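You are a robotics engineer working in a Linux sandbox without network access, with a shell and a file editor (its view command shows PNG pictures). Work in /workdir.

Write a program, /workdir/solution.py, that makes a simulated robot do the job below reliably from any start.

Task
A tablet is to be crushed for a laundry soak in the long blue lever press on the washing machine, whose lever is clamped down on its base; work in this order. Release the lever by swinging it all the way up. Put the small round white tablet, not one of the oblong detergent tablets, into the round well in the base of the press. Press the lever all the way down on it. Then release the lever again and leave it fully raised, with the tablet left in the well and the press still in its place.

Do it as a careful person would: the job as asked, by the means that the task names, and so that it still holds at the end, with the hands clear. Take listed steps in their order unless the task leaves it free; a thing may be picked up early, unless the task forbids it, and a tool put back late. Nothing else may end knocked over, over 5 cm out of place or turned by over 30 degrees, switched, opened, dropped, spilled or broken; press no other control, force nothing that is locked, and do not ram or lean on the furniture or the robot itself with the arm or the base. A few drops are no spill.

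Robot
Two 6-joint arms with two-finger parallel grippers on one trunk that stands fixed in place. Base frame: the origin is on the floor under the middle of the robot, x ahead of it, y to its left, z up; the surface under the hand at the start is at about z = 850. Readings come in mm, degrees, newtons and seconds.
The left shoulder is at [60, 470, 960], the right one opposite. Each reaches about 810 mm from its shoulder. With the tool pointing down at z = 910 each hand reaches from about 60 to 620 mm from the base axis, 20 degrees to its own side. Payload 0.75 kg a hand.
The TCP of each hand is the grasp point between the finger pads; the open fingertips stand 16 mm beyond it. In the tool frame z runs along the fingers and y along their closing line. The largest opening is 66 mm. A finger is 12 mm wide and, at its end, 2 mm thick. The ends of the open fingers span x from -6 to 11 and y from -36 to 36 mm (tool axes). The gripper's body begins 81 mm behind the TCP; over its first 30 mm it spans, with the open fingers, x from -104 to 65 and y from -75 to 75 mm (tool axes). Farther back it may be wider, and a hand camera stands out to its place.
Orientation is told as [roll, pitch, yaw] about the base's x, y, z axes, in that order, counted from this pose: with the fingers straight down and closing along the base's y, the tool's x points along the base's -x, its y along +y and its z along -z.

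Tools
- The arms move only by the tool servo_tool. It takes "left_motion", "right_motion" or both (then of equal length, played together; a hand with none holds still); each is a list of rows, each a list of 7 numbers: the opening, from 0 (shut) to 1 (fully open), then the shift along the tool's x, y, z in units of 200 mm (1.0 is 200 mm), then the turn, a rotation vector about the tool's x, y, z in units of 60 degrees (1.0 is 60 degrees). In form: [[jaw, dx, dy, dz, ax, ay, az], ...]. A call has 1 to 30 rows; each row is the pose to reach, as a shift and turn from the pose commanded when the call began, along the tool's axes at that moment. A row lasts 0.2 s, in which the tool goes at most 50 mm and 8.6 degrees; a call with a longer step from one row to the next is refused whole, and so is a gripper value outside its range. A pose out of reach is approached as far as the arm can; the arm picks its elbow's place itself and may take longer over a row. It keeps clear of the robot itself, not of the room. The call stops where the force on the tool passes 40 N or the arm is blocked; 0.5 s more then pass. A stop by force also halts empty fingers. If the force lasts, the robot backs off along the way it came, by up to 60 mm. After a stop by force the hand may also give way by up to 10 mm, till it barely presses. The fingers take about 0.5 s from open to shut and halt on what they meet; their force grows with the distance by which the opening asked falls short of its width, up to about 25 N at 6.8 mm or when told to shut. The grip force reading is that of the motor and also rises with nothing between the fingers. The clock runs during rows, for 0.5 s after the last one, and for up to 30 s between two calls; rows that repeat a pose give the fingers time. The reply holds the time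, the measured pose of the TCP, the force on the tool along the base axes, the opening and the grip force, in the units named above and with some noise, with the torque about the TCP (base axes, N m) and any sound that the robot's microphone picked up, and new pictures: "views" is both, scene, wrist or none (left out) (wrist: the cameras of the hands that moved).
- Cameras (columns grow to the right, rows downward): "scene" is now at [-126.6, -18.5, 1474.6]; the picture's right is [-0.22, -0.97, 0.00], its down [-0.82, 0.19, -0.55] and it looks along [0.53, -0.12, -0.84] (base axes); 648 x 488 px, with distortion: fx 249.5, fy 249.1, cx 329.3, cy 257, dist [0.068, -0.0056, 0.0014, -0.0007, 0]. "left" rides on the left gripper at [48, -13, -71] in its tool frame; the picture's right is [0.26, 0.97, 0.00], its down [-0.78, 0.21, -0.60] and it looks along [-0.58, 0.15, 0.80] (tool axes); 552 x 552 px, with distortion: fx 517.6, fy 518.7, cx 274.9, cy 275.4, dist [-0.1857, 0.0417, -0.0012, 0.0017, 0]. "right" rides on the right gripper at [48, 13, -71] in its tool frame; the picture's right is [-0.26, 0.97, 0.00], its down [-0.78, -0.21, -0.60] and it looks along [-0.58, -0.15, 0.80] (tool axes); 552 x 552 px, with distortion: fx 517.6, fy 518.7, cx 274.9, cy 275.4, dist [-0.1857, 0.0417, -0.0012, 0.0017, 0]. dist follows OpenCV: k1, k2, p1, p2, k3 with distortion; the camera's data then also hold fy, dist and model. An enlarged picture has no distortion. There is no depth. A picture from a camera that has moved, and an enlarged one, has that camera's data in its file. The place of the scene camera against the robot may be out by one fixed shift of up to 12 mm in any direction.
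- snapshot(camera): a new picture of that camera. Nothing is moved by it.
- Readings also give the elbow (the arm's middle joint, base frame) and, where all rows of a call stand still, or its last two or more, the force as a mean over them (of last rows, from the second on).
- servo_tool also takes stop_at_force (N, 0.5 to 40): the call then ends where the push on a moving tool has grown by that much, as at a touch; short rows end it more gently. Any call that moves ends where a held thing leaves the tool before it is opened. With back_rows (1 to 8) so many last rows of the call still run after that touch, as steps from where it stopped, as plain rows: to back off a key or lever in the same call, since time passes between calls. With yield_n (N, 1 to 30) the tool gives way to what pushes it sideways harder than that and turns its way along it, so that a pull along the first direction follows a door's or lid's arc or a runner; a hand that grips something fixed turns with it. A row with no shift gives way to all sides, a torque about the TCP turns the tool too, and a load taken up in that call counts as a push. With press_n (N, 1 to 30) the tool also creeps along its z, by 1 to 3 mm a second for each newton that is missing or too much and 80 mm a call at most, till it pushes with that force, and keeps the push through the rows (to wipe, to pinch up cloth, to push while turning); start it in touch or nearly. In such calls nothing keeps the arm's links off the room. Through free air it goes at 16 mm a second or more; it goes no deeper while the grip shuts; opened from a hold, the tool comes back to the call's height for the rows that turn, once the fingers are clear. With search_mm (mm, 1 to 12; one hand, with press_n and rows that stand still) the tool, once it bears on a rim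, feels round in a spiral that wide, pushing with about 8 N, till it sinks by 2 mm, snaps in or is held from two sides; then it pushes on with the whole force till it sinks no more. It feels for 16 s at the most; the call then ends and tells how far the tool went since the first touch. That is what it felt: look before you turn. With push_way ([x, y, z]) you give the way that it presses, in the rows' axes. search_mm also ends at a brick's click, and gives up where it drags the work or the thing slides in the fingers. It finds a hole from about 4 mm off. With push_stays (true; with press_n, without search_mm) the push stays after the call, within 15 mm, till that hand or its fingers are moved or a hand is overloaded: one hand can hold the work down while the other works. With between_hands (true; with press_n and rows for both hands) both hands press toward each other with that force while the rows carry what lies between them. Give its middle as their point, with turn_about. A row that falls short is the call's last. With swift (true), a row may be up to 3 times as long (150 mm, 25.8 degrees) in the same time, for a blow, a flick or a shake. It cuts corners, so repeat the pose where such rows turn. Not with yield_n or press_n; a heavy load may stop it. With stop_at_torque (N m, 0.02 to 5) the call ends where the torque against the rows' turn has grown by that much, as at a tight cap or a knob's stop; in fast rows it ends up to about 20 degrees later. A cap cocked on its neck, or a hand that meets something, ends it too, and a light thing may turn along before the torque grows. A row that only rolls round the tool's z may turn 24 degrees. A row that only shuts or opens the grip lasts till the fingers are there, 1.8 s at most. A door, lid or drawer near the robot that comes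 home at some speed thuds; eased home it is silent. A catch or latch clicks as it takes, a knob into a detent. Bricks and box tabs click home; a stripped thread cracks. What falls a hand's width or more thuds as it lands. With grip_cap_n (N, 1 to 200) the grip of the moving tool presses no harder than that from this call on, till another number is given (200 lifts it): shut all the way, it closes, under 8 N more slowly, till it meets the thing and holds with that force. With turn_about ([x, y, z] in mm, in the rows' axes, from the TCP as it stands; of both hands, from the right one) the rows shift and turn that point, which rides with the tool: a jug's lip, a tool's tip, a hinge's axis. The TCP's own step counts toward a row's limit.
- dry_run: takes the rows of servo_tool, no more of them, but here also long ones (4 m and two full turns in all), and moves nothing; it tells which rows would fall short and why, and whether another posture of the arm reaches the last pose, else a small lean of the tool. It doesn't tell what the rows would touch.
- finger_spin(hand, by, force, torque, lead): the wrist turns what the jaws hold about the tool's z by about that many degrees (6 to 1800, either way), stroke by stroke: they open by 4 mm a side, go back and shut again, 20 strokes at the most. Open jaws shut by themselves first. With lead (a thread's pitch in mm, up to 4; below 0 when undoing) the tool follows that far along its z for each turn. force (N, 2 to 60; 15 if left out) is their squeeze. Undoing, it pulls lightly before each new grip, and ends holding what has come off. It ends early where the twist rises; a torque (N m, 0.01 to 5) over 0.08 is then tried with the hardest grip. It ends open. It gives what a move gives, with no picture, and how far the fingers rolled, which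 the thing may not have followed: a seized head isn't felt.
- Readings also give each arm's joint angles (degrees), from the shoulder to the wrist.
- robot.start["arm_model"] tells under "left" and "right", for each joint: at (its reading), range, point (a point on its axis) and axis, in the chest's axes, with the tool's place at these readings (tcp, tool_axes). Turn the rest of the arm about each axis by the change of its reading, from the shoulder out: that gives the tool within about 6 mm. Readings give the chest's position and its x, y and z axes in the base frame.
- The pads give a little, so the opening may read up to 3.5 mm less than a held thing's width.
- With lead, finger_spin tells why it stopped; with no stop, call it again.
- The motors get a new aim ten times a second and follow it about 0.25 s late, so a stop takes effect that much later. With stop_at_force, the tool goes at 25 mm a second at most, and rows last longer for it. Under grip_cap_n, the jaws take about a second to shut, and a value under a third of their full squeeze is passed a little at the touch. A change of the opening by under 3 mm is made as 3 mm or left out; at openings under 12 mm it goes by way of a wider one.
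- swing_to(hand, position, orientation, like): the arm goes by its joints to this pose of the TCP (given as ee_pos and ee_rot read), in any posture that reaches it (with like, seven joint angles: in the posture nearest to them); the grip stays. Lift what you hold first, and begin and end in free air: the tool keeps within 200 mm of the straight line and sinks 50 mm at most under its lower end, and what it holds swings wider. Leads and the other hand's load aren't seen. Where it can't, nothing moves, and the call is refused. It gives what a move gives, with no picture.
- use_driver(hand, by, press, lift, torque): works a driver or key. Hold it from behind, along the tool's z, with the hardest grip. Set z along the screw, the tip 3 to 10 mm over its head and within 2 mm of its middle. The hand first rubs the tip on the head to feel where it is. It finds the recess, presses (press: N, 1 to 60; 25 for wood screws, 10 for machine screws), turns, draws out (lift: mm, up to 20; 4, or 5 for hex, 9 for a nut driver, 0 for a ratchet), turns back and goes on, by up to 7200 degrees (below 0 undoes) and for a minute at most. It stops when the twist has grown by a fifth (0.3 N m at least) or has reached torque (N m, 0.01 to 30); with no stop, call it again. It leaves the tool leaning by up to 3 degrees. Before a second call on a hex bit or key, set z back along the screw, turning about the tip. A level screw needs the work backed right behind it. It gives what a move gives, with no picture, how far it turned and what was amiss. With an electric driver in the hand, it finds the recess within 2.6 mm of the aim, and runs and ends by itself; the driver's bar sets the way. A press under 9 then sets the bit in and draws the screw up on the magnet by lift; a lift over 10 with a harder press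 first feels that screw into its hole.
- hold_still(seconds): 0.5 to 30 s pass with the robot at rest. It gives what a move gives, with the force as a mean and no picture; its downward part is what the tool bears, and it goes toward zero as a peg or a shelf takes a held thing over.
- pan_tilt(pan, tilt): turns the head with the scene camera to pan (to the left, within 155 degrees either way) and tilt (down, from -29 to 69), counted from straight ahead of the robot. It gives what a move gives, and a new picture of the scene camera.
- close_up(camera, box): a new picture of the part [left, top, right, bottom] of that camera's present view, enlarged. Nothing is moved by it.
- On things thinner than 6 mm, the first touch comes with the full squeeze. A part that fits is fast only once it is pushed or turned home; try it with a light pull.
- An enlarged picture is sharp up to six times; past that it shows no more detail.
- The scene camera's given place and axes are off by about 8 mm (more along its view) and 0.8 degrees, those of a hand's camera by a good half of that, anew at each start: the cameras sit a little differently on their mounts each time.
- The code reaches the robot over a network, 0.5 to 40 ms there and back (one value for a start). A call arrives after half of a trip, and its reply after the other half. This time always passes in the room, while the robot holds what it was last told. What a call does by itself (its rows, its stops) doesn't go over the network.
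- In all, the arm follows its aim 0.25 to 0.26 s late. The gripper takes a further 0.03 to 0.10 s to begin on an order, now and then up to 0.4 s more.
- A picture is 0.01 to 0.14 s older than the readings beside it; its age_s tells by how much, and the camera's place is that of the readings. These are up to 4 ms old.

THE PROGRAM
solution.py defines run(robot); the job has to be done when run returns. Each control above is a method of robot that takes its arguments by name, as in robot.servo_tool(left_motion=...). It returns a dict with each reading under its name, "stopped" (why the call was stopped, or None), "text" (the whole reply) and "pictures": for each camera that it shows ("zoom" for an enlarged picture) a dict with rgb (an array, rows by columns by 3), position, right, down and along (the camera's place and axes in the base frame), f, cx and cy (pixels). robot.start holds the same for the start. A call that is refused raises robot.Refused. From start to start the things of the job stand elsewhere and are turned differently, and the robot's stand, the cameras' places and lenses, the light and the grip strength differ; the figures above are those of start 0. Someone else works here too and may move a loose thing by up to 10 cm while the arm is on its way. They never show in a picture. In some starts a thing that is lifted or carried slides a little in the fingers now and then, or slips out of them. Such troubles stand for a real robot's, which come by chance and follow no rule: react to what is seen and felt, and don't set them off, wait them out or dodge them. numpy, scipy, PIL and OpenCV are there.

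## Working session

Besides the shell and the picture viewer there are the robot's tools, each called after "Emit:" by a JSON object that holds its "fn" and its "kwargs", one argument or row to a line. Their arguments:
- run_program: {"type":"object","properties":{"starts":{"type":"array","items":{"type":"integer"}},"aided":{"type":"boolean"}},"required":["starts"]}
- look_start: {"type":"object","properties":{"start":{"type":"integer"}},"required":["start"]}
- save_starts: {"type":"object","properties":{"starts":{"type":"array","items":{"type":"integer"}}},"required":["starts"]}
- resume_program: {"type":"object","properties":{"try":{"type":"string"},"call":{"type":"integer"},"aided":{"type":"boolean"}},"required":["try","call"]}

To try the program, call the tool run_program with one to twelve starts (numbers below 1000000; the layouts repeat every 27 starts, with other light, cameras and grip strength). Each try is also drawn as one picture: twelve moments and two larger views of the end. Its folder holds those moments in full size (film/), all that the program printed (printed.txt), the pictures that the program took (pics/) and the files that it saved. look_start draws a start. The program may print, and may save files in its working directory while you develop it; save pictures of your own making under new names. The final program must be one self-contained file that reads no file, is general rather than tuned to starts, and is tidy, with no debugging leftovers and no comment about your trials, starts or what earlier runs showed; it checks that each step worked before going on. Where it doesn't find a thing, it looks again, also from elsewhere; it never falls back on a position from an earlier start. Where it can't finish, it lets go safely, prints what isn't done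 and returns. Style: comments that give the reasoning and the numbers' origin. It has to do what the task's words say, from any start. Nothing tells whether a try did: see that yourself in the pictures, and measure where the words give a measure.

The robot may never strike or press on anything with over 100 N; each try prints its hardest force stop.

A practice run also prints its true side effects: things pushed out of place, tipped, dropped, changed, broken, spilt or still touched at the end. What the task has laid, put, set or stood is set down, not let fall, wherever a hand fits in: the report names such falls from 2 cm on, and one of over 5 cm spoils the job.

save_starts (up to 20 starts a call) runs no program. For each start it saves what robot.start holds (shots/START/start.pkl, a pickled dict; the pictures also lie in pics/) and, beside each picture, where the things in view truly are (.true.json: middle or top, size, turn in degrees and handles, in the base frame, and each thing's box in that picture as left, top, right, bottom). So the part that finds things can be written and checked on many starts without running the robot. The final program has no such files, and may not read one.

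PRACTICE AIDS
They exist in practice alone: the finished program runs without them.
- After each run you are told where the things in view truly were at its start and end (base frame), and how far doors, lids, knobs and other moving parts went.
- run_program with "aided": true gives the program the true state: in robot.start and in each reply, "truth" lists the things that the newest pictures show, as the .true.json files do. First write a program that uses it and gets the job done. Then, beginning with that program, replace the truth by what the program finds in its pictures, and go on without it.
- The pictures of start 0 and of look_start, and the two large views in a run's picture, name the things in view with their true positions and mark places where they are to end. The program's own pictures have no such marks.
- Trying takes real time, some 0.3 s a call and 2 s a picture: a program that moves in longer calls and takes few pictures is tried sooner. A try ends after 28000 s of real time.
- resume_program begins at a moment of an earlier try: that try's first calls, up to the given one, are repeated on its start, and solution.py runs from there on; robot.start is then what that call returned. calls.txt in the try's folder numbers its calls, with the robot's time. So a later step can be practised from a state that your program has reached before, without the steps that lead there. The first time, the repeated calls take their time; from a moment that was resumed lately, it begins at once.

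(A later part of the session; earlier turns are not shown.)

```bash
cd /workdir/dev; cat p3_press.py
```

```text
# ------------------------------------------------------------------ the press
# Its frame: origin on the machine's top under the middle of the base, x toward
# the hinge, z up. The sizes come from edge fits to pictures from all sides.

HINGE = np.array([80.0, 0.0, 36.0])
WELL = np.array([30.0, 0.0, 13.0])          # middle of the well's floor
RIM_RADIUS, RIM_Z = 27.3, 19.0              # outer top edge of the steel ring
RAM = np.array([-50.0, 0.0, -12.0])         # middle of the steel ram, from the hinge of the lowered lever
LEVER_TRAVEL = 100.0                        # from clamped down to its upper stop
LEVER = 1                                   # its place in press_parts
CUBE = np.array([[x, y, z] for x in (-1, 1) for y in (-1, 1) for z in (-1, 1)])


def press_parts(angle):
    """Base, lever and the two cheeks as rounded boxes: middle, half sizes, rounding, axes."""
    flat, swung = np.eye(3), turn(y=angle)
    return [(np.array([0, 0, 5.0]), np.array([100, 37.5, 5.0]), 3.5, flat),
            (HINGE + swung @ [-90, 0, 1.0], np.array([100.3, 15, 5.2]), 3.5, swung),
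            (np.array([78, 22.4, 26.0]), np.array([17.5, 3.7, 18]), 2.0, flat),
            (np.array([78, -22.4, 26.0]), np.array([17.5, 3.7, 18]), 2.0, flat)]


def crosses(eye, points, part):
    """Whether the lines of sight through these points meet a box."""
    middle, half, _, axes = part
    start, ways = (eye - middle) @ axes, (points - eye) @ axes + 1e-9
    a, b = (-half - start) / ways, (half - start) / ways
    return np.minimum(a, b).max(axis=1) < np.maximum(a, b).min(axis=1)


def contour_marks(eye, parts):
    """Marks, 4 mm apart, on the box edges that bound each part as seen from `eye`: part, edge's axis, place."""
    marks = []
    for index, (middle, half, rounding, axes) in enumerate(parts):
        local, core = (eye - middle) @ axes, half - rounding
        for axis in range(3):
            i, j = (axis + 1) % 3, (axis + 2) % 3
            count = max(1, int(core[axis] / 2))
            for si, sj in ((-1, -1), (-1, 1), (1, -1), (1, 1)):
                if (si * local[i] > core[i]) != (sj * local[j] > core[j]):
                    place = np.zeros((count, 3))
                    place[:, i], place[:, j], place[:, axis] = si, sj, (2 * np.arange(count) + 1) / count - 1
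                    marks += [(index, axis, *p) for p in place]
    return np.array(marks)


def contour(eye, parts, marks):
    """The points where lines of sight graze the rounded edges at these marks, outward normals, edge directions."""
    index, axis = marks[:, :2].astype(int).T
    middle, half, rounding, axes = (np.array(column)[index] for column in zip(*parts))
    core = middle + np.einsum("nij,nj->ni", axes, marks[:, 2:] * (half - rounding[:, None]))
    along = axes[np.arange(len(axis)), :, axis]
    normals = unit(np.cross(along, core - eye))
    normals *= np.sign((normals * (core - middle)).sum(axis=1))[:, None]
    return core + rounding[:, None] * normals, normals, along


def balanced(rgb):
    """The picture with its colour cast taken out, by its light grey parts."""
    rgb = rgb.astype(float)
    high, low = rgb.max(axis=2), rgb.min(axis=2)
    grey = (high > 110) & (high < 250) & (high - low < 0.2 * high)
    if grey.sum() < 500:
        return rgb
    cast = np.median(rgb[grey], axis=0)
    return rgb * cast.mean() / cast


def blueness(rgb):
    rgb = balanced(rgb)
    return gaussian_filter(rgb[..., 2] - rgb[..., 0], 1)


def silhouette(camera, angle, shape):
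    """Mask of the press, for a camera given in the frame of the press."""
    mask = np.zeros(shape, np.uint8)
    for middle, half, _, axes in press_parts(angle):
        corners = camera.project(middle + (CUBE * half) @ axes.T)
        cv2.fillConvexPoly(mask, cv2.convexHull(np.clip(corners, -3000, 3000).astype(np.int32)), 1)
    return mask


def rough_press(camera, angles):
    """The x, y, heading and lever angle at which the silhouette best covers the strong blue of a picture, or None."""
    strong = (blueness(camera.picture["rgb"]) > 45).astype(np.float32)
    best, best_score = None, 0.5            # the steel parts cost it up to 0.3; other blue things score under 0.4
    for heading, angle in product(range(-40, 41, 8), angles):
        origin = camera.on_level(np.array(strong.shape[::-1]) * [0.5, 0.6], TOP_Z)[0]
        for _ in range(3):                  # drawn anew at each better place, for the perspective
            model = silhouette(camera.within(origin, turn(z=heading)), angle, strong.shape).astype(np.float32)
            halo = cv2.dilate(model, np.ones((21, 21), np.uint8))
            u, v, width, height = cv2.boundingRect(halo.astype(np.uint8))
            if width == 0:
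                break
            match = cv2.matchTemplate(strong, (2 * model - halo)[v:v + height, u:u + width], cv2.TM_CCORR)
            _, score, _, corner = cv2.minMaxLoc(match)
            origin = camera.on_level(camera.project(origin) + np.subtract(corner, (u, v)), TOP_Z)[0]
        else:
            score /= max(model.sum(), 3000)                 # a sliver at the picture's edge doesn't count
            if score > best_score:
                best, best_score = [*origin[:2], heading, angle], score
    return best


class PressEdges:
    """The edges of the press that a camera should see: its outline, and the far half of the well's rim."""

    def __init__(self, camera, angle, blue, hidden):
        self.blue, self.hidden = blue, hidden
        eye, parts = camera.position, press_parts(angle)
        ram = (HINGE + parts[LEVER][3] @ RAM, np.array([18, 18, 9.0]), 0, parts[LEVER][3])
        marks = contour_marks(eye, parts)
        points, outward, along = contour(eye, parts, marks)
        free = ~crosses(eye, points, ram) | (np.linalg.norm(points - eye, axis=1) < np.linalg.norm(ram[0] - eye) - 20)
        for index, part in enumerate(parts):
            free &= (marks[:, 0] == index) | ~crosses(eye, points + 1.5 * outward, part)
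        around = np.radians(np.arange(0, 360, 8))
        spokes = np.column_stack([np.cos(around), np.sin(around), 0 * around])
        rim = [WELL[0], 0, RIM_Z] + RIM_RADIUS * spokes
        far = ((rim - eye) * spokes).sum(axis=1) > 0
        for part in parts[1:] + [ram]:
            far &= ~crosses(eye, rim + 1.5 * spokes, part) & ~crosses(eye, rim - 1.5 * spokes, part)
        across = unit(np.cross(np.cross(UP, spokes), rim - eye))
        inward = -across * np.sign((across * spokes).sum(axis=1))[:, None]     # from blue to steel
        self.marks, self.rim = marks[free], rim[far]
        points, outward = np.vstack([points[free], rim[far]]), np.vstack([outward[free], inward[far]])
        self.pixels = camera.project(points)
        self.normals = unit(camera.project(points + 0.5 * outward) - self.pixels)
        self.expected = (sample(hidden, self.pixels) == 0) & ((points - eye) @ camera.axes[:, 2] > 20)
        # Pixels of outline that each mark stands for: few where an edge is seen end-on.
        along = np.vstack([along[free], np.cross(UP, spokes)[far]])
        self.lengths = np.linalg.norm(camera.project(points + 4 * along) - self.pixels, axis=1) * self.expected
        # An edge fits within 2 px, or from close by within the 1.5 mm to which the model's roundings are good.
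        self.tolerance = np.maximum(2.0, 1.5 * camera.focal[0] / np.linalg.norm(points - eye, axis=1))
        self.on_lever = np.r_[self.marks[:, 0] == LEVER, np.zeros(len(self.rim), bool)]
        self.found, self.edges = self.expected, self.pixels

    def seek(self, reach):
        """Find each edge by itself, within `reach` pixels."""
        def blue_to_other(inside, outside):
            return ((sample(self.blue, inside) > 22) & (sample(self.blue, outside) < 28)
                    & (sample(self.hidden, inside) == 0) & (sample(self.hidden, outside) == 0))

        found, self.edges = find_steps(-self.blue, self.pixels, self.normals, reach, 4, blue_to_other)
        self.found = found & self.expected

    def seek_whole(self, reach):
        """Shift the outline as a whole to where it best has blue inside and none outside."""
        shifts = np.array(list(product(range(-reach, reach + 1, 8), repeat=2)))
        pixels, normals = self.pixels[self.expected] + shifts[:, None], self.normals[self.expected]
        score = sum((sample(self.blue, pixels - gap * normals) > 40) & (sample(self.blue, pixels + gap * normals) < 28)
                    for gap in (8, 16, 30)) @ self.lengths[self.expected]
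        self.edges = self.pixels + shifts[np.argmax(score - 0.5 * np.linalg.norm(shifts, axis=1))]

    def misfit(self, camera, angle):
        """Pixels from each edge of the model to the one found; 0 where none was."""
        points = np.vstack([contour(camera.position, press_parts(angle), self.marks)[0], self.rim])
        return np.where(self.found, ((camera.project(points) - self.edges) * self.normals).sum(axis=1), 0)


class World:
    """A Kalman estimate of the press's place and of the errors of the robot's own readings.

    Every look at the press refines both, so a hand that has looked at it from
    close by knows its fingertips against the press to about a millimetre.
    """

    PRESS, SCENE = slice(0, 3), slice(3, 9)                 # x, y, heading; shift and turn of the scene camera
    OFFSETS = {"left": slice(9, 15), "right": slice(15, 21)}
    # What the robot's data sheet allows the scene camera, and joint offsets
    # that give the hands its few millimetres and 2 to 6 degrees.
    SPREAD = np.array([30, 30, 10] + [10, 10, 10, 0.8, 0.8, 0.8] + [0.7, 0.7, 1.0, 2.5, 2.5, 3.0] * 2)
    # What those offsets leave unexplained in a single look.
    LOOK_SPREAD = np.array([0.5, 0.5, 0.5, 0.25, 0.25, 0.25])

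    def __init__(self, robot, arms):
        self.robot, self.arms = robot, arms
        self.state = np.zeros(21)
        self.covariance = np.diag(self.SPREAD ** 2)
        self.angle = 0.0
        self.home, self.touched = None, False               # where the press stood until it was first touched
        self.looked_from = {side: arm.q for side, arm in arms.items()}

    def frame(self, state=None):
        x, y, heading = (self.state if state is None else state)[self.PRESS]
        return np.array([x, y, TOP_Z]), turn(z=heading)

    def place(self, point):
        """A point of the press in the base frame."""
        origin, rot = self.frame()
        return origin + rot @ point

    def scene_camera(self, picture, state=None):
        return Camera(picture).nudged((self.state if state is None else state)[self.SCENE])

    def loosen(self, shift, heading):
        """Allow for the press having moved since the last look."""
        self.covariance[self.PRESS, self.PRESS] += np.diag([shift ** 2, shift ** 2, heading ** 2])

    def update(self, picture, arm=None, angle_spread=1.0):
        """Fit the press in a hand's picture, or with no arm in a scene picture. False if it doesn't fit."""
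        blue = blueness(picture["rgb"])
        hidden = arm.finger_mask(blue.shape) if arm else np.zeros(blue.shape)
        hidden = np.maximum(hidden, cv2.morphologyEx(((picture["rgb"].max(axis=2) < 70) & (blue < 8)).astype(float),
                                                     cv2.MORPH_OPEN, np.ones((15, 15))))     # the other hand
        if arm:                             # the offsets change with the posture, so the newest look counts most
            own, moved = self.OFFSETS[arm.side], np.abs(arm.q - self.looked_from[arm.side]).max()
            self.covariance[own, own] += np.diag(self.SPREAD[own] * min(moved / 100, 0.5)) ** 2
            self.looked_from[arm.side] = arm.q
        prior = np.r_[self.state, np.zeros(6), np.clip(self.angle, 0, LEVER_TRAVEL)]
        covariance = np.diag(np.r_[np.zeros(21), self.LOOK_SPREAD * (1 if arm else 0.1), angle_spread] ** 2)
        covariance[:21, :21] = self.covariance
        root = np.linalg.cholesky(covariance)
        about = arm.pose[0] if arm else None

        def unpack(z):
            s = prior + root @ z
            camera = arm.camera(picture, s[self.OFFSETS[arm.side]]) if arm else self.scene_camera(picture, s)
            return camera.nudged(s[21:27], about).within(*self.frame(s)), s[27]

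        def refine(wide, angle_guess):
            z = np.r_[np.zeros(27), angle_guess]
            for reach in wide + (40, 24, 12, 6, 4):
                edges = PressEdges(*unpack(z), blue, hidden)
                if reach in wide:
                    edges.seek_whole(reach)
                else:
                    edges.seek(reach)
                for _ in range(4):                          # Gauss-Newton with Cauchy weights
                    misfit = edges.misfit(*unpack(z))
                    jac = np.array([edges.misfit(*unpack(z + 1e-3 * e)) - misfit for e in np.eye(len(z))]).T / 1e-3
                    weight = np.minimum(edges.lengths / 6, 1) / ((reach / 5) ** 2 + misfit ** 2)
                    information = jac.T @ (jac * weight[:, None]) + np.eye(len(z))
                    z = z - np.linalg.solve(information, jac.T @ (weight * misfit) + z)
            edges.seek(10)
            fitting = edges.lengths * (edges.found & (np.abs(edges.misfit(*unpack(z))) < edges.tolerance))
            # The share of the outline that fits, lever and rest alike; 250 px is the least that is trusted.
            share = min(fitting.sum() / max(edges.lengths.sum(), 250),
                        (fitting[edges.on_lever].sum() + 60) / (edges.lengths[edges.on_lever].sum() + 60))
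            return share - z @ z / 400, z, information, (unpack(z), edges, fitting > 0, z, share)

        # Before its first look a hand can be 25 mm off, which takes the wide search.
        fits = []
        for start in (((), 0), ((144, 64), 0), ((64,), 1.5), ((64,), -1.5)):
            fits.append(refine(*start))
            if fits[-1][0] > 0.88:
                break
        quality, z, information, self.debug = max(fits, key=lambda fit: fit[0])
        self.debug += ([round(f[0], 2) for f in fits],)
        if quality < 0.5:
            return False
        result = prior + root @ z
        self.state, self.angle = result[:21], result[27]
        self.covariance = (root @ np.linalg.solve(information, root.T))[:21, :21]
        for side, hand in self.arms.items():
            hand.offset = self.state[self.OFFSETS[side]]
        if not self.touched:
            self.home = self.state[self.PRESS].copy()
        return True

    def look(self, arm, angle_spread=1.0):
        """Refine the estimate by a hand's picture; a second one is fitted more freely."""
        if not self.update(arm.snapshot(), arm, angle_spread):
            self.loosen(8, 3)
            check(self.update(arm.snapshot(), arm, 2 * angle_spread), "the press isn't where it was")

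    def touch(self):
        self.touched = True

    def side_view(self, arm):
        """A hand's pose that has base and lever in one picture, from 330 mm. It tells the lever's angle best."""
        rot = self.frame()[1] @ leaning(24, -arm.sign * 75) @ turn(z=180)
        eye = self.place([25, 0, 80]) - 330 * rot @ arm.mount.axes[:, 2]
        return eye - rot @ arm.mount.position, rot

    def zoom(self, points, margin):
        """An enlarged scene picture round these points of the room."""
        height, width = self.overview["rgb"].shape[:2]
        pixels = self.scene_camera(self.overview).project(points)
        low, high = pixels.min(axis=0) - margin, pixels.max(axis=0) + margin
        box = np.clip(np.r_[low, high], 0, [width, height, width, height])
        return self.robot.close_up(camera="scene", box=[int(v) for v in box])["pictures"]["zoom"]

    def survey(self):
        """Find the press in the scene camera, with both hands out of the way; from other head poses if need be."""
        wide = [[x, y, TOP_Z + z] for x in (250, 680) for y in (-200, 200) for z in (0, 150)]
        angles, angle_spread = [self.angle], 3.0
        for pan, tilt in ((0, 45), (0, 45), (20, 35), (-20, 55)):
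            self.overview = self.robot.pan_tilt(pan=pan, tilt=tilt)["pictures"]["scene"]
            found = rough_press(self.scene_camera(self.zoom(wide, 0)), angles)
            if found is not None:
                if np.linalg.norm(found[:2] - self.state[:2]) > 15 or abs(found[2] - self.state[2]) > 8:
                    self.state[self.PRESS] = found[:3]
                    self.loosen(20, 6)
                self.loosen(8, 3)
                self.angle = found[3]
                corners = [self.place(middle + axes @ (corner * half))
                           for middle, half, _, axes in press_parts(self.angle) for corner in CUBE]
                if self.update(self.zoom(corners, 14), angle_spread=angle_spread):
                    return
            angles, angle_spread = np.arange(0, LEVER_TRAVEL + 1, 10), 8.0
        raise Trouble("the press isn't to be seen")
```

```bash
cd /workdir/dev; cat p4_lever.py; cat dbg.py; cat e17.py; cat an26.py
```

```text
# ------------------------------------------------------------------ the lever
# The press weighs 4 N and stands loose, and its hinge is stiff. So one hand
# pinches the lever's end from the sides while the other pins the base down.

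GRIP = np.array([-176.0, 0.0, 1.0])         # from the hinge of the lowered lever: mid-thickness, 14 mm from its end
PAD = np.array([2.7, 0.0, 5.0])             # middle of the finger pads, in tool axes
BASE_TOP = 12.0
WEIGHT, SLIDING = 4.0, 0.35                 # of the press, in newtons, and its friction on the machine
# Newtons with which the fingertip pins the base between strokes, and at most:
# friction shows in the force reading, and the robot stops a call at 40.
RESTING, MOST_DOWN = 14.0, 27.0
# The lever is worked in strokes of so many degrees, during which the hand also
# pitches between these tilts, its pads turning on the lever. Shoulder and
# elbow then move the way in which their friction doesn't add to the reading.
STROKE, TILTS = 14.0, np.array([58.0, 80.0])
# Stages of a swing: the angle at which each ends, and where the other hand
# pins the base (x, distance from the middle line, tilt, heading, roll). A hold
# lies as far from the edge that the press would tip over as leaves 10 mm
# between the hands. Only the left hand has room to hold under a low lever,
# because of the soap.
RAISING = [(25, (-62, 13, 49, 105, 90)), (57, (-58, 27, 40, 102, 40)), (LEVER_TRAVEL, (-58, 16, 38, 80, 0))]
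LOWERING = [(55, (-4, 24, 38, 70, 0)), (0, (7, 29, 40, 90, 55))]


class LeverWork:
    """One spell of work on the lever, from coming in to backing out, with each hand keeping its role."""

    def __init__(self, world, goal, force):
        self.world, self.goal, self.force = world, goal, force
        self.way = 1 if goal > 0 else -1
        _, side, self.hold = self.stage()
        self.holder = world.arms[side]
        self.hand = world.arms["right" if side == "left" else "left"]
        self.spot = GRIP - [0, 0, 2 * self.way]             # the pads creep some 4 mm in a stroke
        self.gripping = self.pinning = False
        self.exits = {}                     # the pose by which each hand came in

    def stage(self):
        """The angle to work toward, the holding hand and its hold, for the stage that the lever is in."""
        world, way = self.world, self.way
        stages = RAISING if way > 0 else LOWERING
        end, hold = next((s for s in stages if way * (s[0] - world.angle) > 5), stages[-1])
        # With the press left of the middle, the raised lever is out of the right hand's reach.
        high = hold in (RAISING[-1][1], LOWERING[0][1])
        side = "right" if high and world.home[1] > 15 else "left"
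        # Aiming past a stop makes sure of it: pads and base creep by up to 5 degrees' worth in a stroke.
        return end + way * (PAST_STOP[way > 0] if end == self.goal else 2), side, hold

    def hold_pose(self, back=0.0, up=0.0):
        x, y, tilt, heading, roll = self.hold
        sign = self.holder.sign
        rot = self.world.frame()[1] @ leaning(tilt, -sign * heading) @ turn(z=sign * roll)
        return self.world.place([x, sign * y, BASE_TOP + up]) - rot @ (HEEL + [0, 0, back]), rot

    def lever_axes(self, angle, tilt):
        """Tool axes for the lever: camera underneath, and high up twisted toward its own shoulder for reach."""
        twist = self.hand.sign * np.interp(angle, [50, 100], [0, 25])
        return self.world.frame()[1] @ turn(y=angle) @ turn(x=twist) @ turn(y=-angle - tilt) @ TOOL_DOWN

    def lever_pose(self, tilt, back=0.0):
        rot = self.lever_axes(self.world.angle, tilt)
        return self.world.place(HINGE + turn(y=self.world.angle) @ self.spot) - rot @ (PAD + [0, 0, back]), rot

    def tilts(self):
        """First and last tilt of a stroke: low down less, to keep the camera off the machine, high up more, for reach."""
        lowest = self.world.angle - STROKE * (self.way < 0)
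        return (TILTS + np.interp(lowest, [0, 8, 50, 62], [-8, 0, 0, 8]))[::self.way]

    def come_in(self):
        world, hand, holder = self.world, self.hand, self.holder
        self.exits[hand] = world.side_view(hand)
        check(hand.travel(hand.posture_for(*self.exits[hand])), "the way to the lever is blocked")
        world.loosen(3, 1)
        world.look(hand, angle_spread=4)
        position, rot = self.hold_pose(back=80)
        self.exits[holder] = position + [0, 80 * holder.sign, 60], rot
        check(holder.travel(holder.posture_for(*self.exits[holder])), "the way to the base is blocked")

    def face_lever(self):
        """Stand off the lever's end with open jaws, and see where it is. A low lever is seen best from above."""
        self.hand.opening = FULL_OPEN
        tilt = 38 if self.world.angle < 24 else self.tilts()[0]
        check(self.hand.go(*self.lever_pose(tilt, back=50)), "the way to the lever is blocked")
        self.world.look(self.hand, angle_spread=3)

    def face_base(self, back):
        self.holder.opening = FULL_OPEN     # shut, the fingers fill the picture
        check(self.holder.go(*self.hold_pose(back)), "the way to the base is blocked")
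        self.world.look(self.holder)

    def pin(self):
        holder = self.holder
        self.face_base(42)
        self.world.touch()
        holder.jaws(0, rows=2)
        self.pinning = True
        check(holder.go(*self.hold_pose(up=6), step=10), "the way to the base is blocked")
        holder.settle(*self.hold_pose(up=6), within=1.5)
        check(holder.go(*self.hold_pose(up=-2), step=4), "the base was met too early")
        holder.send([holder.q + SAG + holder.strain(holder.q, -RESTING * UP, HEEL)] * 2)
        check(abs(self.fingertip()[2] - TOP_Z - BASE_TOP) < 6, "the fingertip isn't on the base")

    def unpin(self):
        holder = self.holder
        if self.pinning:
            self.pinning = False
            holder.send([holder.q + SAG] * 2)
            holder.go(holder.pose[0] + 8 * UP)
            holder.go(holder.pose[0] - 70 * holder.pose[1][:, 2])

    def recentre(self):
        """The base creeps under the fingertip in a stroke. Slide it back to its place, if it is 5 mm off."""
        world, holder = self.world, self.holder
        way = np.r_[(world.home - world.state[World.PRESS])[:2], 0]
        if np.linalg.norm(way) < 5:
            return
        way, tip = unit(way) * min(np.linalg.norm(way), 25), self.fingertip()
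        goal = holder.joints_for(holder.pose[0] + way, holder.pose[1])[0]
        lag = SAG + np.clip(4 * (goal - holder.q), -DRAG, DRAG)
        force = -11 * UP + SLIDING * (11 + WEIGHT) * unit(way)
        commands = np.linspace(holder.q, goal, 3 + int(np.linalg.norm(way) / 5))[1:] + lag + holder.strain(goal, force, HEEL)
        undisturbed = holder.send([*commands, commands[-1]])
        holder.send([holder.q + SAG + holder.strain(holder.q, -RESTING * UP, HEEL)] * 2)
        world.state[:2] += (self.fingertip() - tip)[:2]
        world.loosen(3, 1)
        print('  drag',way[:2],(self.fingertip() - tip),tru(world))
        check(undisturbed, "the press wouldn't slide")
        self.face_lever()

    def pinch(self):
        hand, pose = self.hand, self.lever_pose(self.tilts()[0])
        hand.opening, self.gripping = 46, True              # 8 mm either side of the lever
        check(hand.go(*pose, step=10), "the fingers met the lever")
        hand.settle(*pose, within=1.2)
        hand.jaws(0)
        check(25 < hand.width < 35, "the lever isn't between the fingers")

    def let_go(self):
        hand = self.hand
        if self.gripping:
            self.gripping = False
            hand.jaws(50)
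            hand.go(hand.pose[0] - 50 * hand.pose[1][:, 2])

    def back_out(self):
        self.let_go()
        self.unpin()
        if self.holder in self.exits:
            self.holder.go(self.exits[self.holder][0])
            self.holder.park()
        if self.hand in self.exits:
            self.hand.opening = FULL_OPEN
            self.hand.go(*self.exits[self.hand])

    def fingertip(self):
        position, rot = self.holder.pose
        return position + rot @ HEEL

    def grip(self):
        """Where the pads are about the hinge: the lever's angle, their radius, their distance from its plane."""
        position, rot = self.hand.pose
        x, y, z = (position + rot @ PAD - self.world.place(HINGE)) @ self.world.frame()[1]
        return np.degrees(np.arctan2(z, -x) - self.spot[2] / -self.spot[0]), np.hypot(x, z), y

    def stroke(self, aim):
        """One call: take up the force, move the lever to `aim`, ease off.

        The wrist never rests under load, since at rest the joints' friction
        can show in the force reading in any direction.
        """
        world, hand, holder, way = self.world, self.hand, self.holder, self.way
        centre, (first, radius, aside), rot = world.place(HINGE), self.grip(), world.frame()[1]
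        pinned, tip = holder.q, self.fingertip()
        start, end = self.tilts()
        # Rows: 3 to load, 6 to move, 3 to unload, and one to come to rest.
        rows, knots = np.arange(1, 14), [0, 3, 9, 12]
        angles = np.interp(rows, knots, [first, first, aim, aim])
        tilts = np.interp(rows, knots, [start, start + 2.5 * way, end - 2.5 * way, end])
        loads = np.interp(rows, knots, [0, 1, 1, 0])
        # Held off its middle line, the press turns by some 2 degrees a stroke unless the hand steers it back.
        astray = world.state[world.PRESS] - world.home
        veer = -np.clip(astray[1] + np.radians(astray[2]) * (HINGE[0] - radius * np.cos(np.radians(aim))), -2, 2)
        q, lag, commands, holds = hand.q, hand.command - hand.q - SAG, [], []
        for angle, tilt, load, steer in zip(angles, tilts, loads, np.minimum(rows / 4, 1)):
            spoke = turn(y=angle) @ [-radius, aside + veer * steer, self.spot[2]]
            axes = turn(z=-np.clip(astray[2], -4, 4) * steer) @ self.lever_axes(angle, tilt)
            ahead, miss = hand.joints_for(centre + rot @ spoke - axes @ PAD, axes, q)
            check(miss < 8, "the lever is out of reach")
            push, pressing = self.forces(angle, HINGE + spoke, load)
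            lag, q = np.clip(lag + 10 * (ahead - q), -DRAG, DRAG), ahead
            commands.append(q + SAG + lag + hand.strain(q, push, PAD))
            holds.append(pinned + SAG + holder.strain(pinned, pressing, HEEL))
        undisturbed = play({hand: commands, holder: holds})
        world.state[:2] += (self.fingertip() - tip)[:2]     # the press goes with the fingertip
        world.loosen(5, 2)
        reached = self.grip()[0]
        world.angle = np.clip(reached - 1.5 * way, 0, LEVER_TRAVEL)         # less the pads' creep
        print(f'f{self.force:.0f} {first:.0f}>{aim:.0f} {np.round(self.grip())} w{hand.width:.0f} H{np.round(self.fingertip()-tip)}',tru(world))
        check(undisturbed, "a stroke was stopped")
        check(self.fingertip()[2] > tip[2] - 5, "the fingertip slid off the base")
        if way * (self.goal - aim) > 0:     # the arm gives about 1.1 N for each degree that the lever stays behind
            self.force = np.clip(self.force + 1.1 * way * (aim - reached), 3, 30)

    def forces(self, angle, pads, load):
        """The forces with which the two hands are to push, at this share of the lever's load."""
        way, (x, y, *_), rot = self.way, self.hold, self.world.frame()[1]
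        # A lever that is pulled down tips and drags the press; leaning on the hinge offsets both.
        lean = np.interp(angle, [0, 30, 100], [0, 0.3, 0.6]) if way < 0 else np.interp(angle, [70, 95], [0, 0.3])
        push = self.force * turn(y=angle) @ [lean, 0, way]
        # The hold balances the moment about the base's far end, or about the machine's edge under its near end.
        edge = 100 if way > 0 else -80
        tipping = way * np.cross(pads - [edge, 0, 0], push)[1] - WEIGHT * abs(edge)
        down = np.clip(max(tipping / abs(edge - x) + 2, 1.4 * abs(push[0])), 16, MOST_DOWN)
        borne = down + WEIGHT - push[2]
        # Off the middle line it also rolls the press; a side pull keeps the base's load within 20 mm of that line.
        push[1] = -self.holder.sign * np.clip((y * down - 20 * borne) / pads[2], 0, 6)
        # The fingertip pushes back only with what the machine's top doesn't take, or it would skid.
        back = -way * np.clip(abs(push[0]) - (SLIDING if way > 0 else 0.22) * borne, 0, 0.45 * down) * rot[:, 0]
        # Along its reach the holding arm is stiff anyhow; 5 N outward keep that part of its reading near zero.
        across = unit(np.cross(UP, self.fingertip() - self.holder.shoulder))
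        pressing = -down * UP + (back @ across) * across + 5 * (way > 0) * np.cross(across, UP)
        return load * rot @ push, load * pressing - (1 - load) * RESTING * UP

    def work(self):
        """Stroke by stroke until the lever was pushed home (True) or the hands must change roles (False)."""
        world, way = self.world, self.way
        self.come_in()
        aim = world.angle
        for _ in range(14):
            if not self.pinning:
                self.face_base(80)
            self.face_lever()
            end, side, hold = self.stage()
            if side != self.holder.side:
                return False
            if hold != self.hold:
                self.unpin()
                self.hold = hold
                self.face_base(80)
            if not self.pinning:
                self.pin()
            self.recentre()
            if way * (aim - self.goal) > PAST_STOP[way > 0] - 2 and abs(self.goal - world.angle) < 3:
                return True
            self.pinch()
            aim = world.angle + way * min(STROKE, way * (end - world.angle))
            self.stroke(aim)
            self.let_go()
            # Only the holding hand sees the base of a high lever, and only when it has let go.
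            if world.angle > 50:
                self.unpin()
        raise Slip("the lever hardly moves")

PAST_STOP = (4.0, 8.0)


def swing_lever(world, goal, force):
    """Swing the lever to one of its stops and see that it is there. Returns the force that it took."""
    for _ in range(8):
        job = LeverWork(world, goal, force)
        try:
            try:
                pushed_home = job.work()
            finally:
                job.back_out()
                force = job.force
            world.look(job.hand, angle_spread=4)
            print(f'side view {world.angle:.1f} {world.state[:3]-world.home}',tru(world))
            job.hand.park()
            if pushed_home and abs(world.angle - goal) < 1.5:
                return force
        except Slip as slip:
            print(f"lever: {slip}; looking again")
            job.hand.park()
            world.survey()
    raise Trouble(f"the lever stands at {world.angle:.0f} degrees instead of {goal:.0f}")

import pickle
from PIL import Image
np.set_printoptions(precision=1,suppress=True,linewidth=200)
CNT=[0]
def dbg_fit(W,tag,ok=None):
    (cam,ang),edges,fit,z,share,qs=W.debug
    im=cam.picture['rgb'].copy()
    pts=np.vstack([contour(cam.position,press_parts(ang),edges.marks)[0],edges.rim])
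    for (u,v),f,e in zip(cam.project(pts),fit,edges.expected):
        if abs(u)<3000 and abs(v)<3000: cv2.circle(im,(round(u),round(v)),2,(0,255,0) if f else (255,0,0) if e else (255,255,0),-1)
    CNT[0]+=1;Image.fromarray(im).save(f'fit_{CNT[0]:02d}_{tag}.png')
    if not ok or tag=='scene' or max(qs)<.65:print(f'  {CNT[0]}{tag[0]}{"" if ok else " BAD"} q{max(qs):.2f} z{z@z:.0f} a{ang:.1f} {W.state[:3]}',end=';' if ok else '\n')
def rep(a,tag,W=None,goal=None):
    p,R=a.pose
    s=f'{tag} t={a.reply["time"]} p={p}'
    if goal is not None: s+=f' err={p-goal}'
    print(s+f' lag={a.command-a.q} F={a.force} T={a.reply[a.side+"_wrist_torque"]} w={a.width} g={a.reply[a.side+"_gripper_force"]}', [l for l in a.reply['text'].split('\n') if 'sound' in l or 'heard' in l or 'click' in l] or '')
_upd=World.update
def _update(self,picture,arm=None,*a,**k):
    ok=_upd(self,picture,arm,*a,**k);dbg_fit(self,arm.side if arm else 'scene',ok)
    return ok
World.update=_update
LOOKS=[]
def _update(self,picture,arm=None,*a,**k):
    LOOKS.append(dict(picture=picture,side=arm and arm.side,q=arm and arm.q,width=arm and arm.width,mount=arm and (arm.mount.position,arm.mount.axes),args=(a,k),state=self.state.copy(),cov=self.covariance.copy(),angle=self.angle))
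    pickle.dump(LOOKS.pop(),open(f'look_{CNT[0]+1:02d}.pkl','wb'))
    ok=_upd(self,picture,arm,*a,**k);dbg_fit(self,arm.side if arm else 'scene',ok)
    return ok
World.update=_update
def tru(W):
    if 'truth' not in W.robot.start:return ''
    T=W.robot.snapshot(camera='scene')['truth']
    return ' '.join(f"L{t['now']}" if 'now' in t else f"P{t['centre'][0]:.0f},{t['centre'][1]:.0f}/{t['yaw']+90:.0f}{'/T'+str(t['tilt']) if t['tilt'] else ''}" for t in T if t['name'] in('pill crusher','crusher lever') and 'centre' in t)
class Counted:
    def __init__(s,r,n=0): s.__dict__.update(r=r,n=n,start=r.start,Refused=r.Refused)
    def __getattr__(s,k):
        if k.startswith('__'):raise AttributeError(k)
        f=getattr(s.r,k)
        def g(**a):
            out=f(**a);s.n+=1;return out
        return g
def _plain(o):
    d={k:v for k,v in o.__dict__.items() if k not in('robot','arms','world','hand','holder','reply','debug','exits','mount')}
    if 'mount' in o.__dict__:d['mount']=dict(o.mount.__dict__)
    return d
def save_state(W,job=None,tag=''):
    n=W.robot.n
    pickle.dump(dict(W=_plain(W),arms={s:_plain(a) for s,a in W.arms.items()},job=job and dict(_plain(job),_hand=job.hand.side,_holder=job.holder.side,_exits={a.side:v for a,v in job.exits.items()})),open(f'state_{n}.pkl','wb'))
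    print(f'[{n}]',end=' ')
def load_state(robot,run,n):
    d=pickle.load(open(f'/workdir/runs/{run}/state_{n}.pkl','rb'));robot=Counted(robot,n);arms={}
    for s in d['arms']:
        a=arms[s]=Arm.__new__(Arm);a.__dict__.update(d['arms'][s]);a.robot=robot;a.reply=robot.start
        m=Camera.__new__(Camera);m.__dict__.update(a.mount);a.mount=m
    W=World.__new__(World);W.__dict__.update(d['W']);W.robot=robot;W.arms=arms;job=None
    if d['job']:
        job=LeverWork.__new__(LeverWork);job.__dict__.update(d['job']);job.world=W;job.hand=arms[job._hand];job.holder=arms[job._holder];job.exits={arms[s]:v for s,v in job._exits.items()}
    return W,job
_pin=LeverWork.pin
def _pin2(self):
    save_state(self.world,self,'pre-pin');_pin(self)
LeverWork.pin=_pin2
def run(robot):
    robot=Counted(robot)
    arms={s:Arm(robot,s) for s in('left','right')};W=World(robot,arms)
    for s,a in arms.items():
        a.swing(PARK);a.find_mount([robot.start['pictures'][s],a.snapshot()])
    W.survey()
    W.f=swing_lever(W,100,16);save_state(W);print('UP')
    W.f=swing_lever(W,0,W.f);save_state(W)
exec(open('/workdir/dev/coll.py').read())
FORK=np.array([[0,0,1.],[1,0,0],[0,1,0]])
h=arms['right']
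def sim(c,way,a0,a1,dip,heading,finger,q=None,n=6):
    O=np.array([*c,850.]);pt=np.array([1,33*finger,16.])
    spot=np.array([-176,0,1-5.2*way])
    R=(turn(y=a0) if way<0 else np.eye(3))@turn(z=heading)@turn(y=dip)@FORK
    p=O+HINGE+turn(y=a0)@spot-R@pt
    if q is None:q=np.array([60,20,80,70,60,0.])
    q,m=h.joints_for(p,R,q);out=[];qs=[]
    if m>2:return None,None
    for a in np.linspace(a0,a1,n):
        e=turn(y=a)@[-1,0,0] if way<0 else np.array([0,1.,0])
        try:q=h.pivot(q,pt,O+HINGE+turn(y=a)@spot,e)
        except Slip:return None,None
        P,R=h.forward(q);out.append((P-O,R,a));qs.append(q)
    return out,np.array(qs)
PLAN=[(1,0,27,24,0,-1),(1,27,54,26,0,-1),(1,54,80,18,3,-1),(1,80,106,8,14,-1),(-1,100,57,-10,90,1),(-1,57,27,4,90,1),(-1,27,-4,27,90,-1)]
if __name__=='__main__':
  for c in[(383,0),(400,-50),(490,3),(467,50),(401,50),(475,-50)]:
    print(c)
    for pl in PLAN:
        o,qs=sim(c,*pl,q=np.array([60,20,80,-70 if pl[0]>0 else 100,60,0.]))
        if o is None:print('  ',pl,'fail');continue
        z=o[-1][1][:,2]
        print('  ',pl[:3],np.round(qs[0]),np.round(qs[-1]),'end heading %.0f dip %.0f'%(np.degrees(np.arctan2(z[1],z[0])),-np.degrees(np.arcsin(z[2]))))
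```

```bash
cd /workdir/dev; cat coll.py; cat off.py; cat an14.py; cat an22.py; ls /workdir/runs | tail -8; ls /workdir/runs/038_start8 /workdir/runs/035_start2 | head -60
```

```text
exec(open('/workdir/dev/off.py').read())
from scipy.spatial import cKDTree, ConvexHull
import itertools
def surf(V,step=3.):
    V=np.array(V,float);h=ConvexHull(V);out=[]
    for s in h.simplices:
        a,b,c=V[s];n=int(max(np.linalg.norm(b-a),np.linalg.norm(c-a),np.linalg.norm(c-b))/step)+1
        for i in range(n+1):
            for j in range(n+1-i):out.append(a+(b-a)*i/n+(c-a)*j/n)
    out=np.array(out);_,k=np.unique(np.round(out/step*1.3),axis=0,return_index=True)
    return out[k]
def box(x,y,z):return list(itertools.product(x,y,z))
def hand(sign,w,step=3.):
    P={}
    for s in(1,-1):
        f1=box((-2.5,8),(0,2),(16,))+box((-6,12),(0,6.7),(-2,))
        f2=box((-6,12),(0,6.7),(-2,))+box((-30,30),(0,28),(-55,-81))
        P[f'tip{s}']=(surf(f1,step/2)+[0,w/2,0])*[1,s,1];P[f'fing{s}']=(surf(f2,step)+[0,w/2,0])*[1,s,1]
    P['rail']=surf(box((-40,33),(-75,75),(-110,-81)),step)
    P['cam']=surf(box((33,65),(-13*sign-13,-13*sign+13),(-100,-66)),step)
    P['brk']=surf(box((-117,-40),(-22,22),(-140,-93)),step)
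    P['wrist']=surf(box((-30,30),(-30,30),(-230,-110)),step*1.5)
    return P
def under(t,h): return turn(z=h)@turn(y=-t)@TOOL_DOWN
def lever_pose(th,t,sign,r=178,psi1=25):
    psi=np.interp(th,[50,100],[0,psi1])
    return HINGE+turn(y=th)@[-r,0,1],turn(*(turn(y=th)@[sign*psi,0,0]))@under(t,0)
def dedupe(P,s=3):
    _,k=np.unique(np.round(P/s),axis=0,return_index=True);return P[k]
def obstacles(hs,th0=0):
    O={}
    L=surf(box((-190,10),(-15,15),(-4,6)))
    O['lever']=dedupe(np.vstack([HINGE+L@turn(y=th).T for th in np.arange(th0,101,2)]))
    H=np.vstack(list(hand(-hs,30,4).values()));H2=np.vstack(list(hand(-hs,44,4).values()))
    S=[]
    for th in np.arange(th0,101,4):
        for t in(58,70,82):
            p,R=lever_pose(th,t,-hs);S.append(p+H@R.T)
    for th in(th0,100):
        p,R=lever_pose(th,58 if th==th0 else 80,-hs);S.append(p+H2@R.T)
    S=np.vstack(S);O['lhand']=dedupe(S[S[:,1]*hs>0])
    O['soap']=np.vstack([surf(box((-37,17),(-161,-79),(0,26))),surf(box((-19,-1),(-129,-111),(26,32)))])
    a=np.radians(np.arange(0,360,15))
    O['cup']=surf([(160+30*np.cos(x),140+30*np.sin(x),z) for x in a for z in(0,60)])
    O['button']=surf(box((-3,23),(87,113),(0,4)))
    O['cheek']=np.vstack([surf(box((60,95),(19*s,26*s),(11,45)),2) for s in(1,-1)]+[surf([(30+27.3*np.cos(x),27.3*np.sin(x),z) for x in a for z in(11,19)],2)])
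    return {k:cKDTree(v) for k,v in O.items()}
TIP=np.array([2.7,0,17])
def hold_pose(hs,X,y,t,hd,roll):
    R=leaning(t,-hs*hd)@turn(z=hs*roll)
    return np.array([X,hs*y,11])-R@TIP,R
def clear(hs,O,P,*a):
    p,R=hold_pose(hs,*a);out={}
    pts=np.vstack(list(P.values()));W=p+pts@R.T;names=np.concatenate([[k]*len(v) for k,v in P.items()])
    for k,T in O.items():
        d=T.query(W,distance_upper_bound=30)[0];i=d.argmin();out[k]=(round(min(d[i],30),1),str(names[i]))
    m=~np.char.startswith(names,'tip')&~np.char.startswith(names,'fing');i=W[m,2].argmin();out['top']=(round(W[m,2][i],1),str(names[m][i]))
    return out
import pickle,json,sys
exec(open('/workdir/dev/p1_geo.py').read());exec(open('/workdir/dev/p2_arm.py').read());exec(open('/workdir/dev/p3_press.py').read())
np.set_printoptions(precision=1,suppress=True,linewidth=200)
class Fake:
    def __init__(s,n=0): s.start=pickle.load(open(f'/workdir/shots/{n}/start.pkl','rb'))
robot=Fake();arms={s:Arm(robot,s) for s in('left','right')}
exec(open('/workdir/dev/coll.py').read())
from multiprocessing import Pool
def obst(hs,th0,th1):
    O=obstacles(hs,96);
    L=surf(box((-190,10),(-15,15),(-4,6)))
    O['lever']=cKDTree(dedupe(np.vstack([HINGE+L@turn(y=th).T for th in np.arange(th0,th1+1,2)])))
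    H=np.vstack(list(hand(-hs,30,4).values()));S=[]
    for th in np.linspace(th0,th1,int((th1-th0)/4)+2):
        for t in(58,70,82):
            p,R=lever_pose(th,t,-hs);S.append(p+H@R.T)
    S=np.vstack(S);O['lhand']=cKDTree(dedupe(S[S[:,1]*hs>-20]))
    return O
LAY=[(383,0),(400,-50),(490,-50),(490,3),(401,50),(490,56)]
def reach(hs,*a):
    h=arms['left' if hs>0 else 'right'];p,R=hold_pose(hs,*a);worst=99;el=999;lim=99
    for c in LAY:
        q,m=min((h.joints_for(p+[c[0],c[1],850],R,np.array([40,30,70,30*hs,60,j6])) for j6 in(-90,0,90)),key=lambda r:r[1])
        if m>1:return -1,0
        el=min(el,q[2]);lim=min(lim,(q-h.limits[0]).min(),(h.limits[1]-q).min())
    return round(lim),round(el)
def job(args):
    name,hs,rng,Xs,ys,hds,rolls=args
    P=hand(hs,0,5);O=obst(hs,*rng);res=[]
    for X in Xs:
      for y in ys:
        for t in(36,40):
          for hd in hds:
            for roll in rolls:
                c=clear(hs,O,P,X,y,t,hd,roll);c['cheek']=(c['cheek'][0]+(10 if c['cheek'][1][:3] in('tip','fin') else 0),c['cheek'][1])
                res.append((min(v[0] for v in c.values()),X,y,t,hd,roll,c))
    res.sort(key=lambda r:-r[0]);out=f'{name} {hs} {rng}\n'
    for X in Xs:
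      for y in ys:
        k=0
        for r in [r for r in res if r[1]==X and r[2]==y][:8]:
            rr=reach(hs,*r[1:6])
            if rr[0]>3:
                out+=f'   {r[1:6]} {rr} '+' '.join(f'{k}:{v[0]}/{v[1]}' for k,v in r[6].items() if v[0]<22)+'\n';k+=1
            if k==2:break
    return out
J=[('A',1,(0,24),(-72,-65),(20,),(95,100,105,110,115),(50,60,70,80,90)),
('B',1,(20,64),(-65,-58),(27,),(90,95,100,105,110),(30,40,50,60)),
('C',1,(60,100),(-88,),(14,20),(80,90,100,110),(20,30,40,50,70)),
('C',-1,(60,100),(-88,-80),(14,20),(60,70,80,90,100,110),(0,30,50,70,90,-30,-50,-70)),
('far',1,(0,100),(52,85),(31,),(60,75,90,105,120),(-90,-70,-50,-30,30,50,70,90)),
('far',-1,(0,100),(52,85),(31,),(60,75,90,105,120),(-90,-70,-50,-30,30,50,70,90))]
for o in Pool(6).map(job,J):print(o)
exec(open('/workdir/dev/off.py').read())
PAD=np.array([2.7,0,5.])
def axes(sign,angle,tilt,tw):
    return turn(y=angle)@turn(x=sign*np.interp(angle,[50,100],[0,tw]))@turn(y=-angle-tilt)@TOOL_DOWN
def reading(h,q,lag):
    _,R,J=h.forward(q,jacobian=True)
    Jm=np.vstack([np.degrees(J[:3])/1000,J[3:]])
    return np.linalg.solve(Jm.T,STIFFNESS*lag)[:3]
def stroke(side,c,a0,a1,t0,t1,tw,f,lean):
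    h=arms[side];way=np.sign(a1-a0);q=None;out=[];el=99
    for k in np.linspace(0,1,5):
        a=a0+(a1-a0)*k;R=axes(h.sign,a,t0+(t1-t0)*k,tw);p=np.array([*c,850])+HINGE+turn(y=a)@[-176,0,1]-R@PAD
        if q is None:
            try:q=h.posture_for(p,R)
            except Trouble:return None
            continue
        n,m=h.joints_for(p,R,q)
        if m>2:return None
        F=f*turn(y=a)@[lean,0,way]
        out.append((np.linalg.norm(reading(h,n,DRAG*np.clip((n-q)*5,-1,1)+h.strain(n,F,PAD))),np.abs(n-q)[1:3].min()));q=n;el=min(el,q[2])
    o=np.array(out);return round(o[:,0].max()),round(o[:,1].min(),1),round(el)
if __name__=='__main__':
  for side,c in(('right',(400,-50)),('right',(490,3)),('right',(462,50)),('left',(462,50)),('right',(496,14))):
    for a0,a1,lean in((88,100,.3),(100,88,.7),(100,88,.3),(80,68,.4)):
        print(side,c,a0,a1,lean,[(t0,t1,stroke(side,c,a0,a1,t0,t1,25,21,lean)) for t0,t1 in((58,80),(80,58),(70,92),(92,70),(80,80))])
033_start1
033_start2
034_start2
035_start2
036_start2
037_start24
037_start8
038_start8
/workdir/runs/035_start2:
calls.txt
film
film.png
fit_01_scene.png
fit_02_left.png
fit_03_right.png
fit_04_left.png
fit_05_right.png
fit_06_right.png
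fit_07_left.png
fit_08_right.png
fit_09_right.png
fit_10_left.png
fit_11_right.png
fit_12_right.png
fit_13_left.png
fit_14_right.png
fit_15_right.png
fit_16_left.png
fit_17_right.png
fit_18_right.png
fit_19_left.png
fit_20_right.png
fit_21_right.png
fit_22_left.png
fit_23_scene.png
fit_24_left.png
fit_25_right.png
fit_26_left.png
fit_27_right.png
fit_28_right.png
fit_29_left.png
fit_30_right.png
fit_31_right.png
fit_32_left.png
fit_33_right.png
fit_34_right.png
fit_35_left.png
fit_36_right.png
fit_37_right.png
fit_38_left.png
fit_39_scene.png
fit_40_right.png
fit_41_left.png
fit_42_right.png
fit_43_left.png
fit_44_right.png
fit_45_right.png
fit_46_right.png
fit_47_right.png
fit_48_right.png
fit_49_scene.png
look_01.pkl
look_02.pkl
look_03.pkl
look_04.pkl
look_05.pkl
look_06.pkl
look_07.pkl
```

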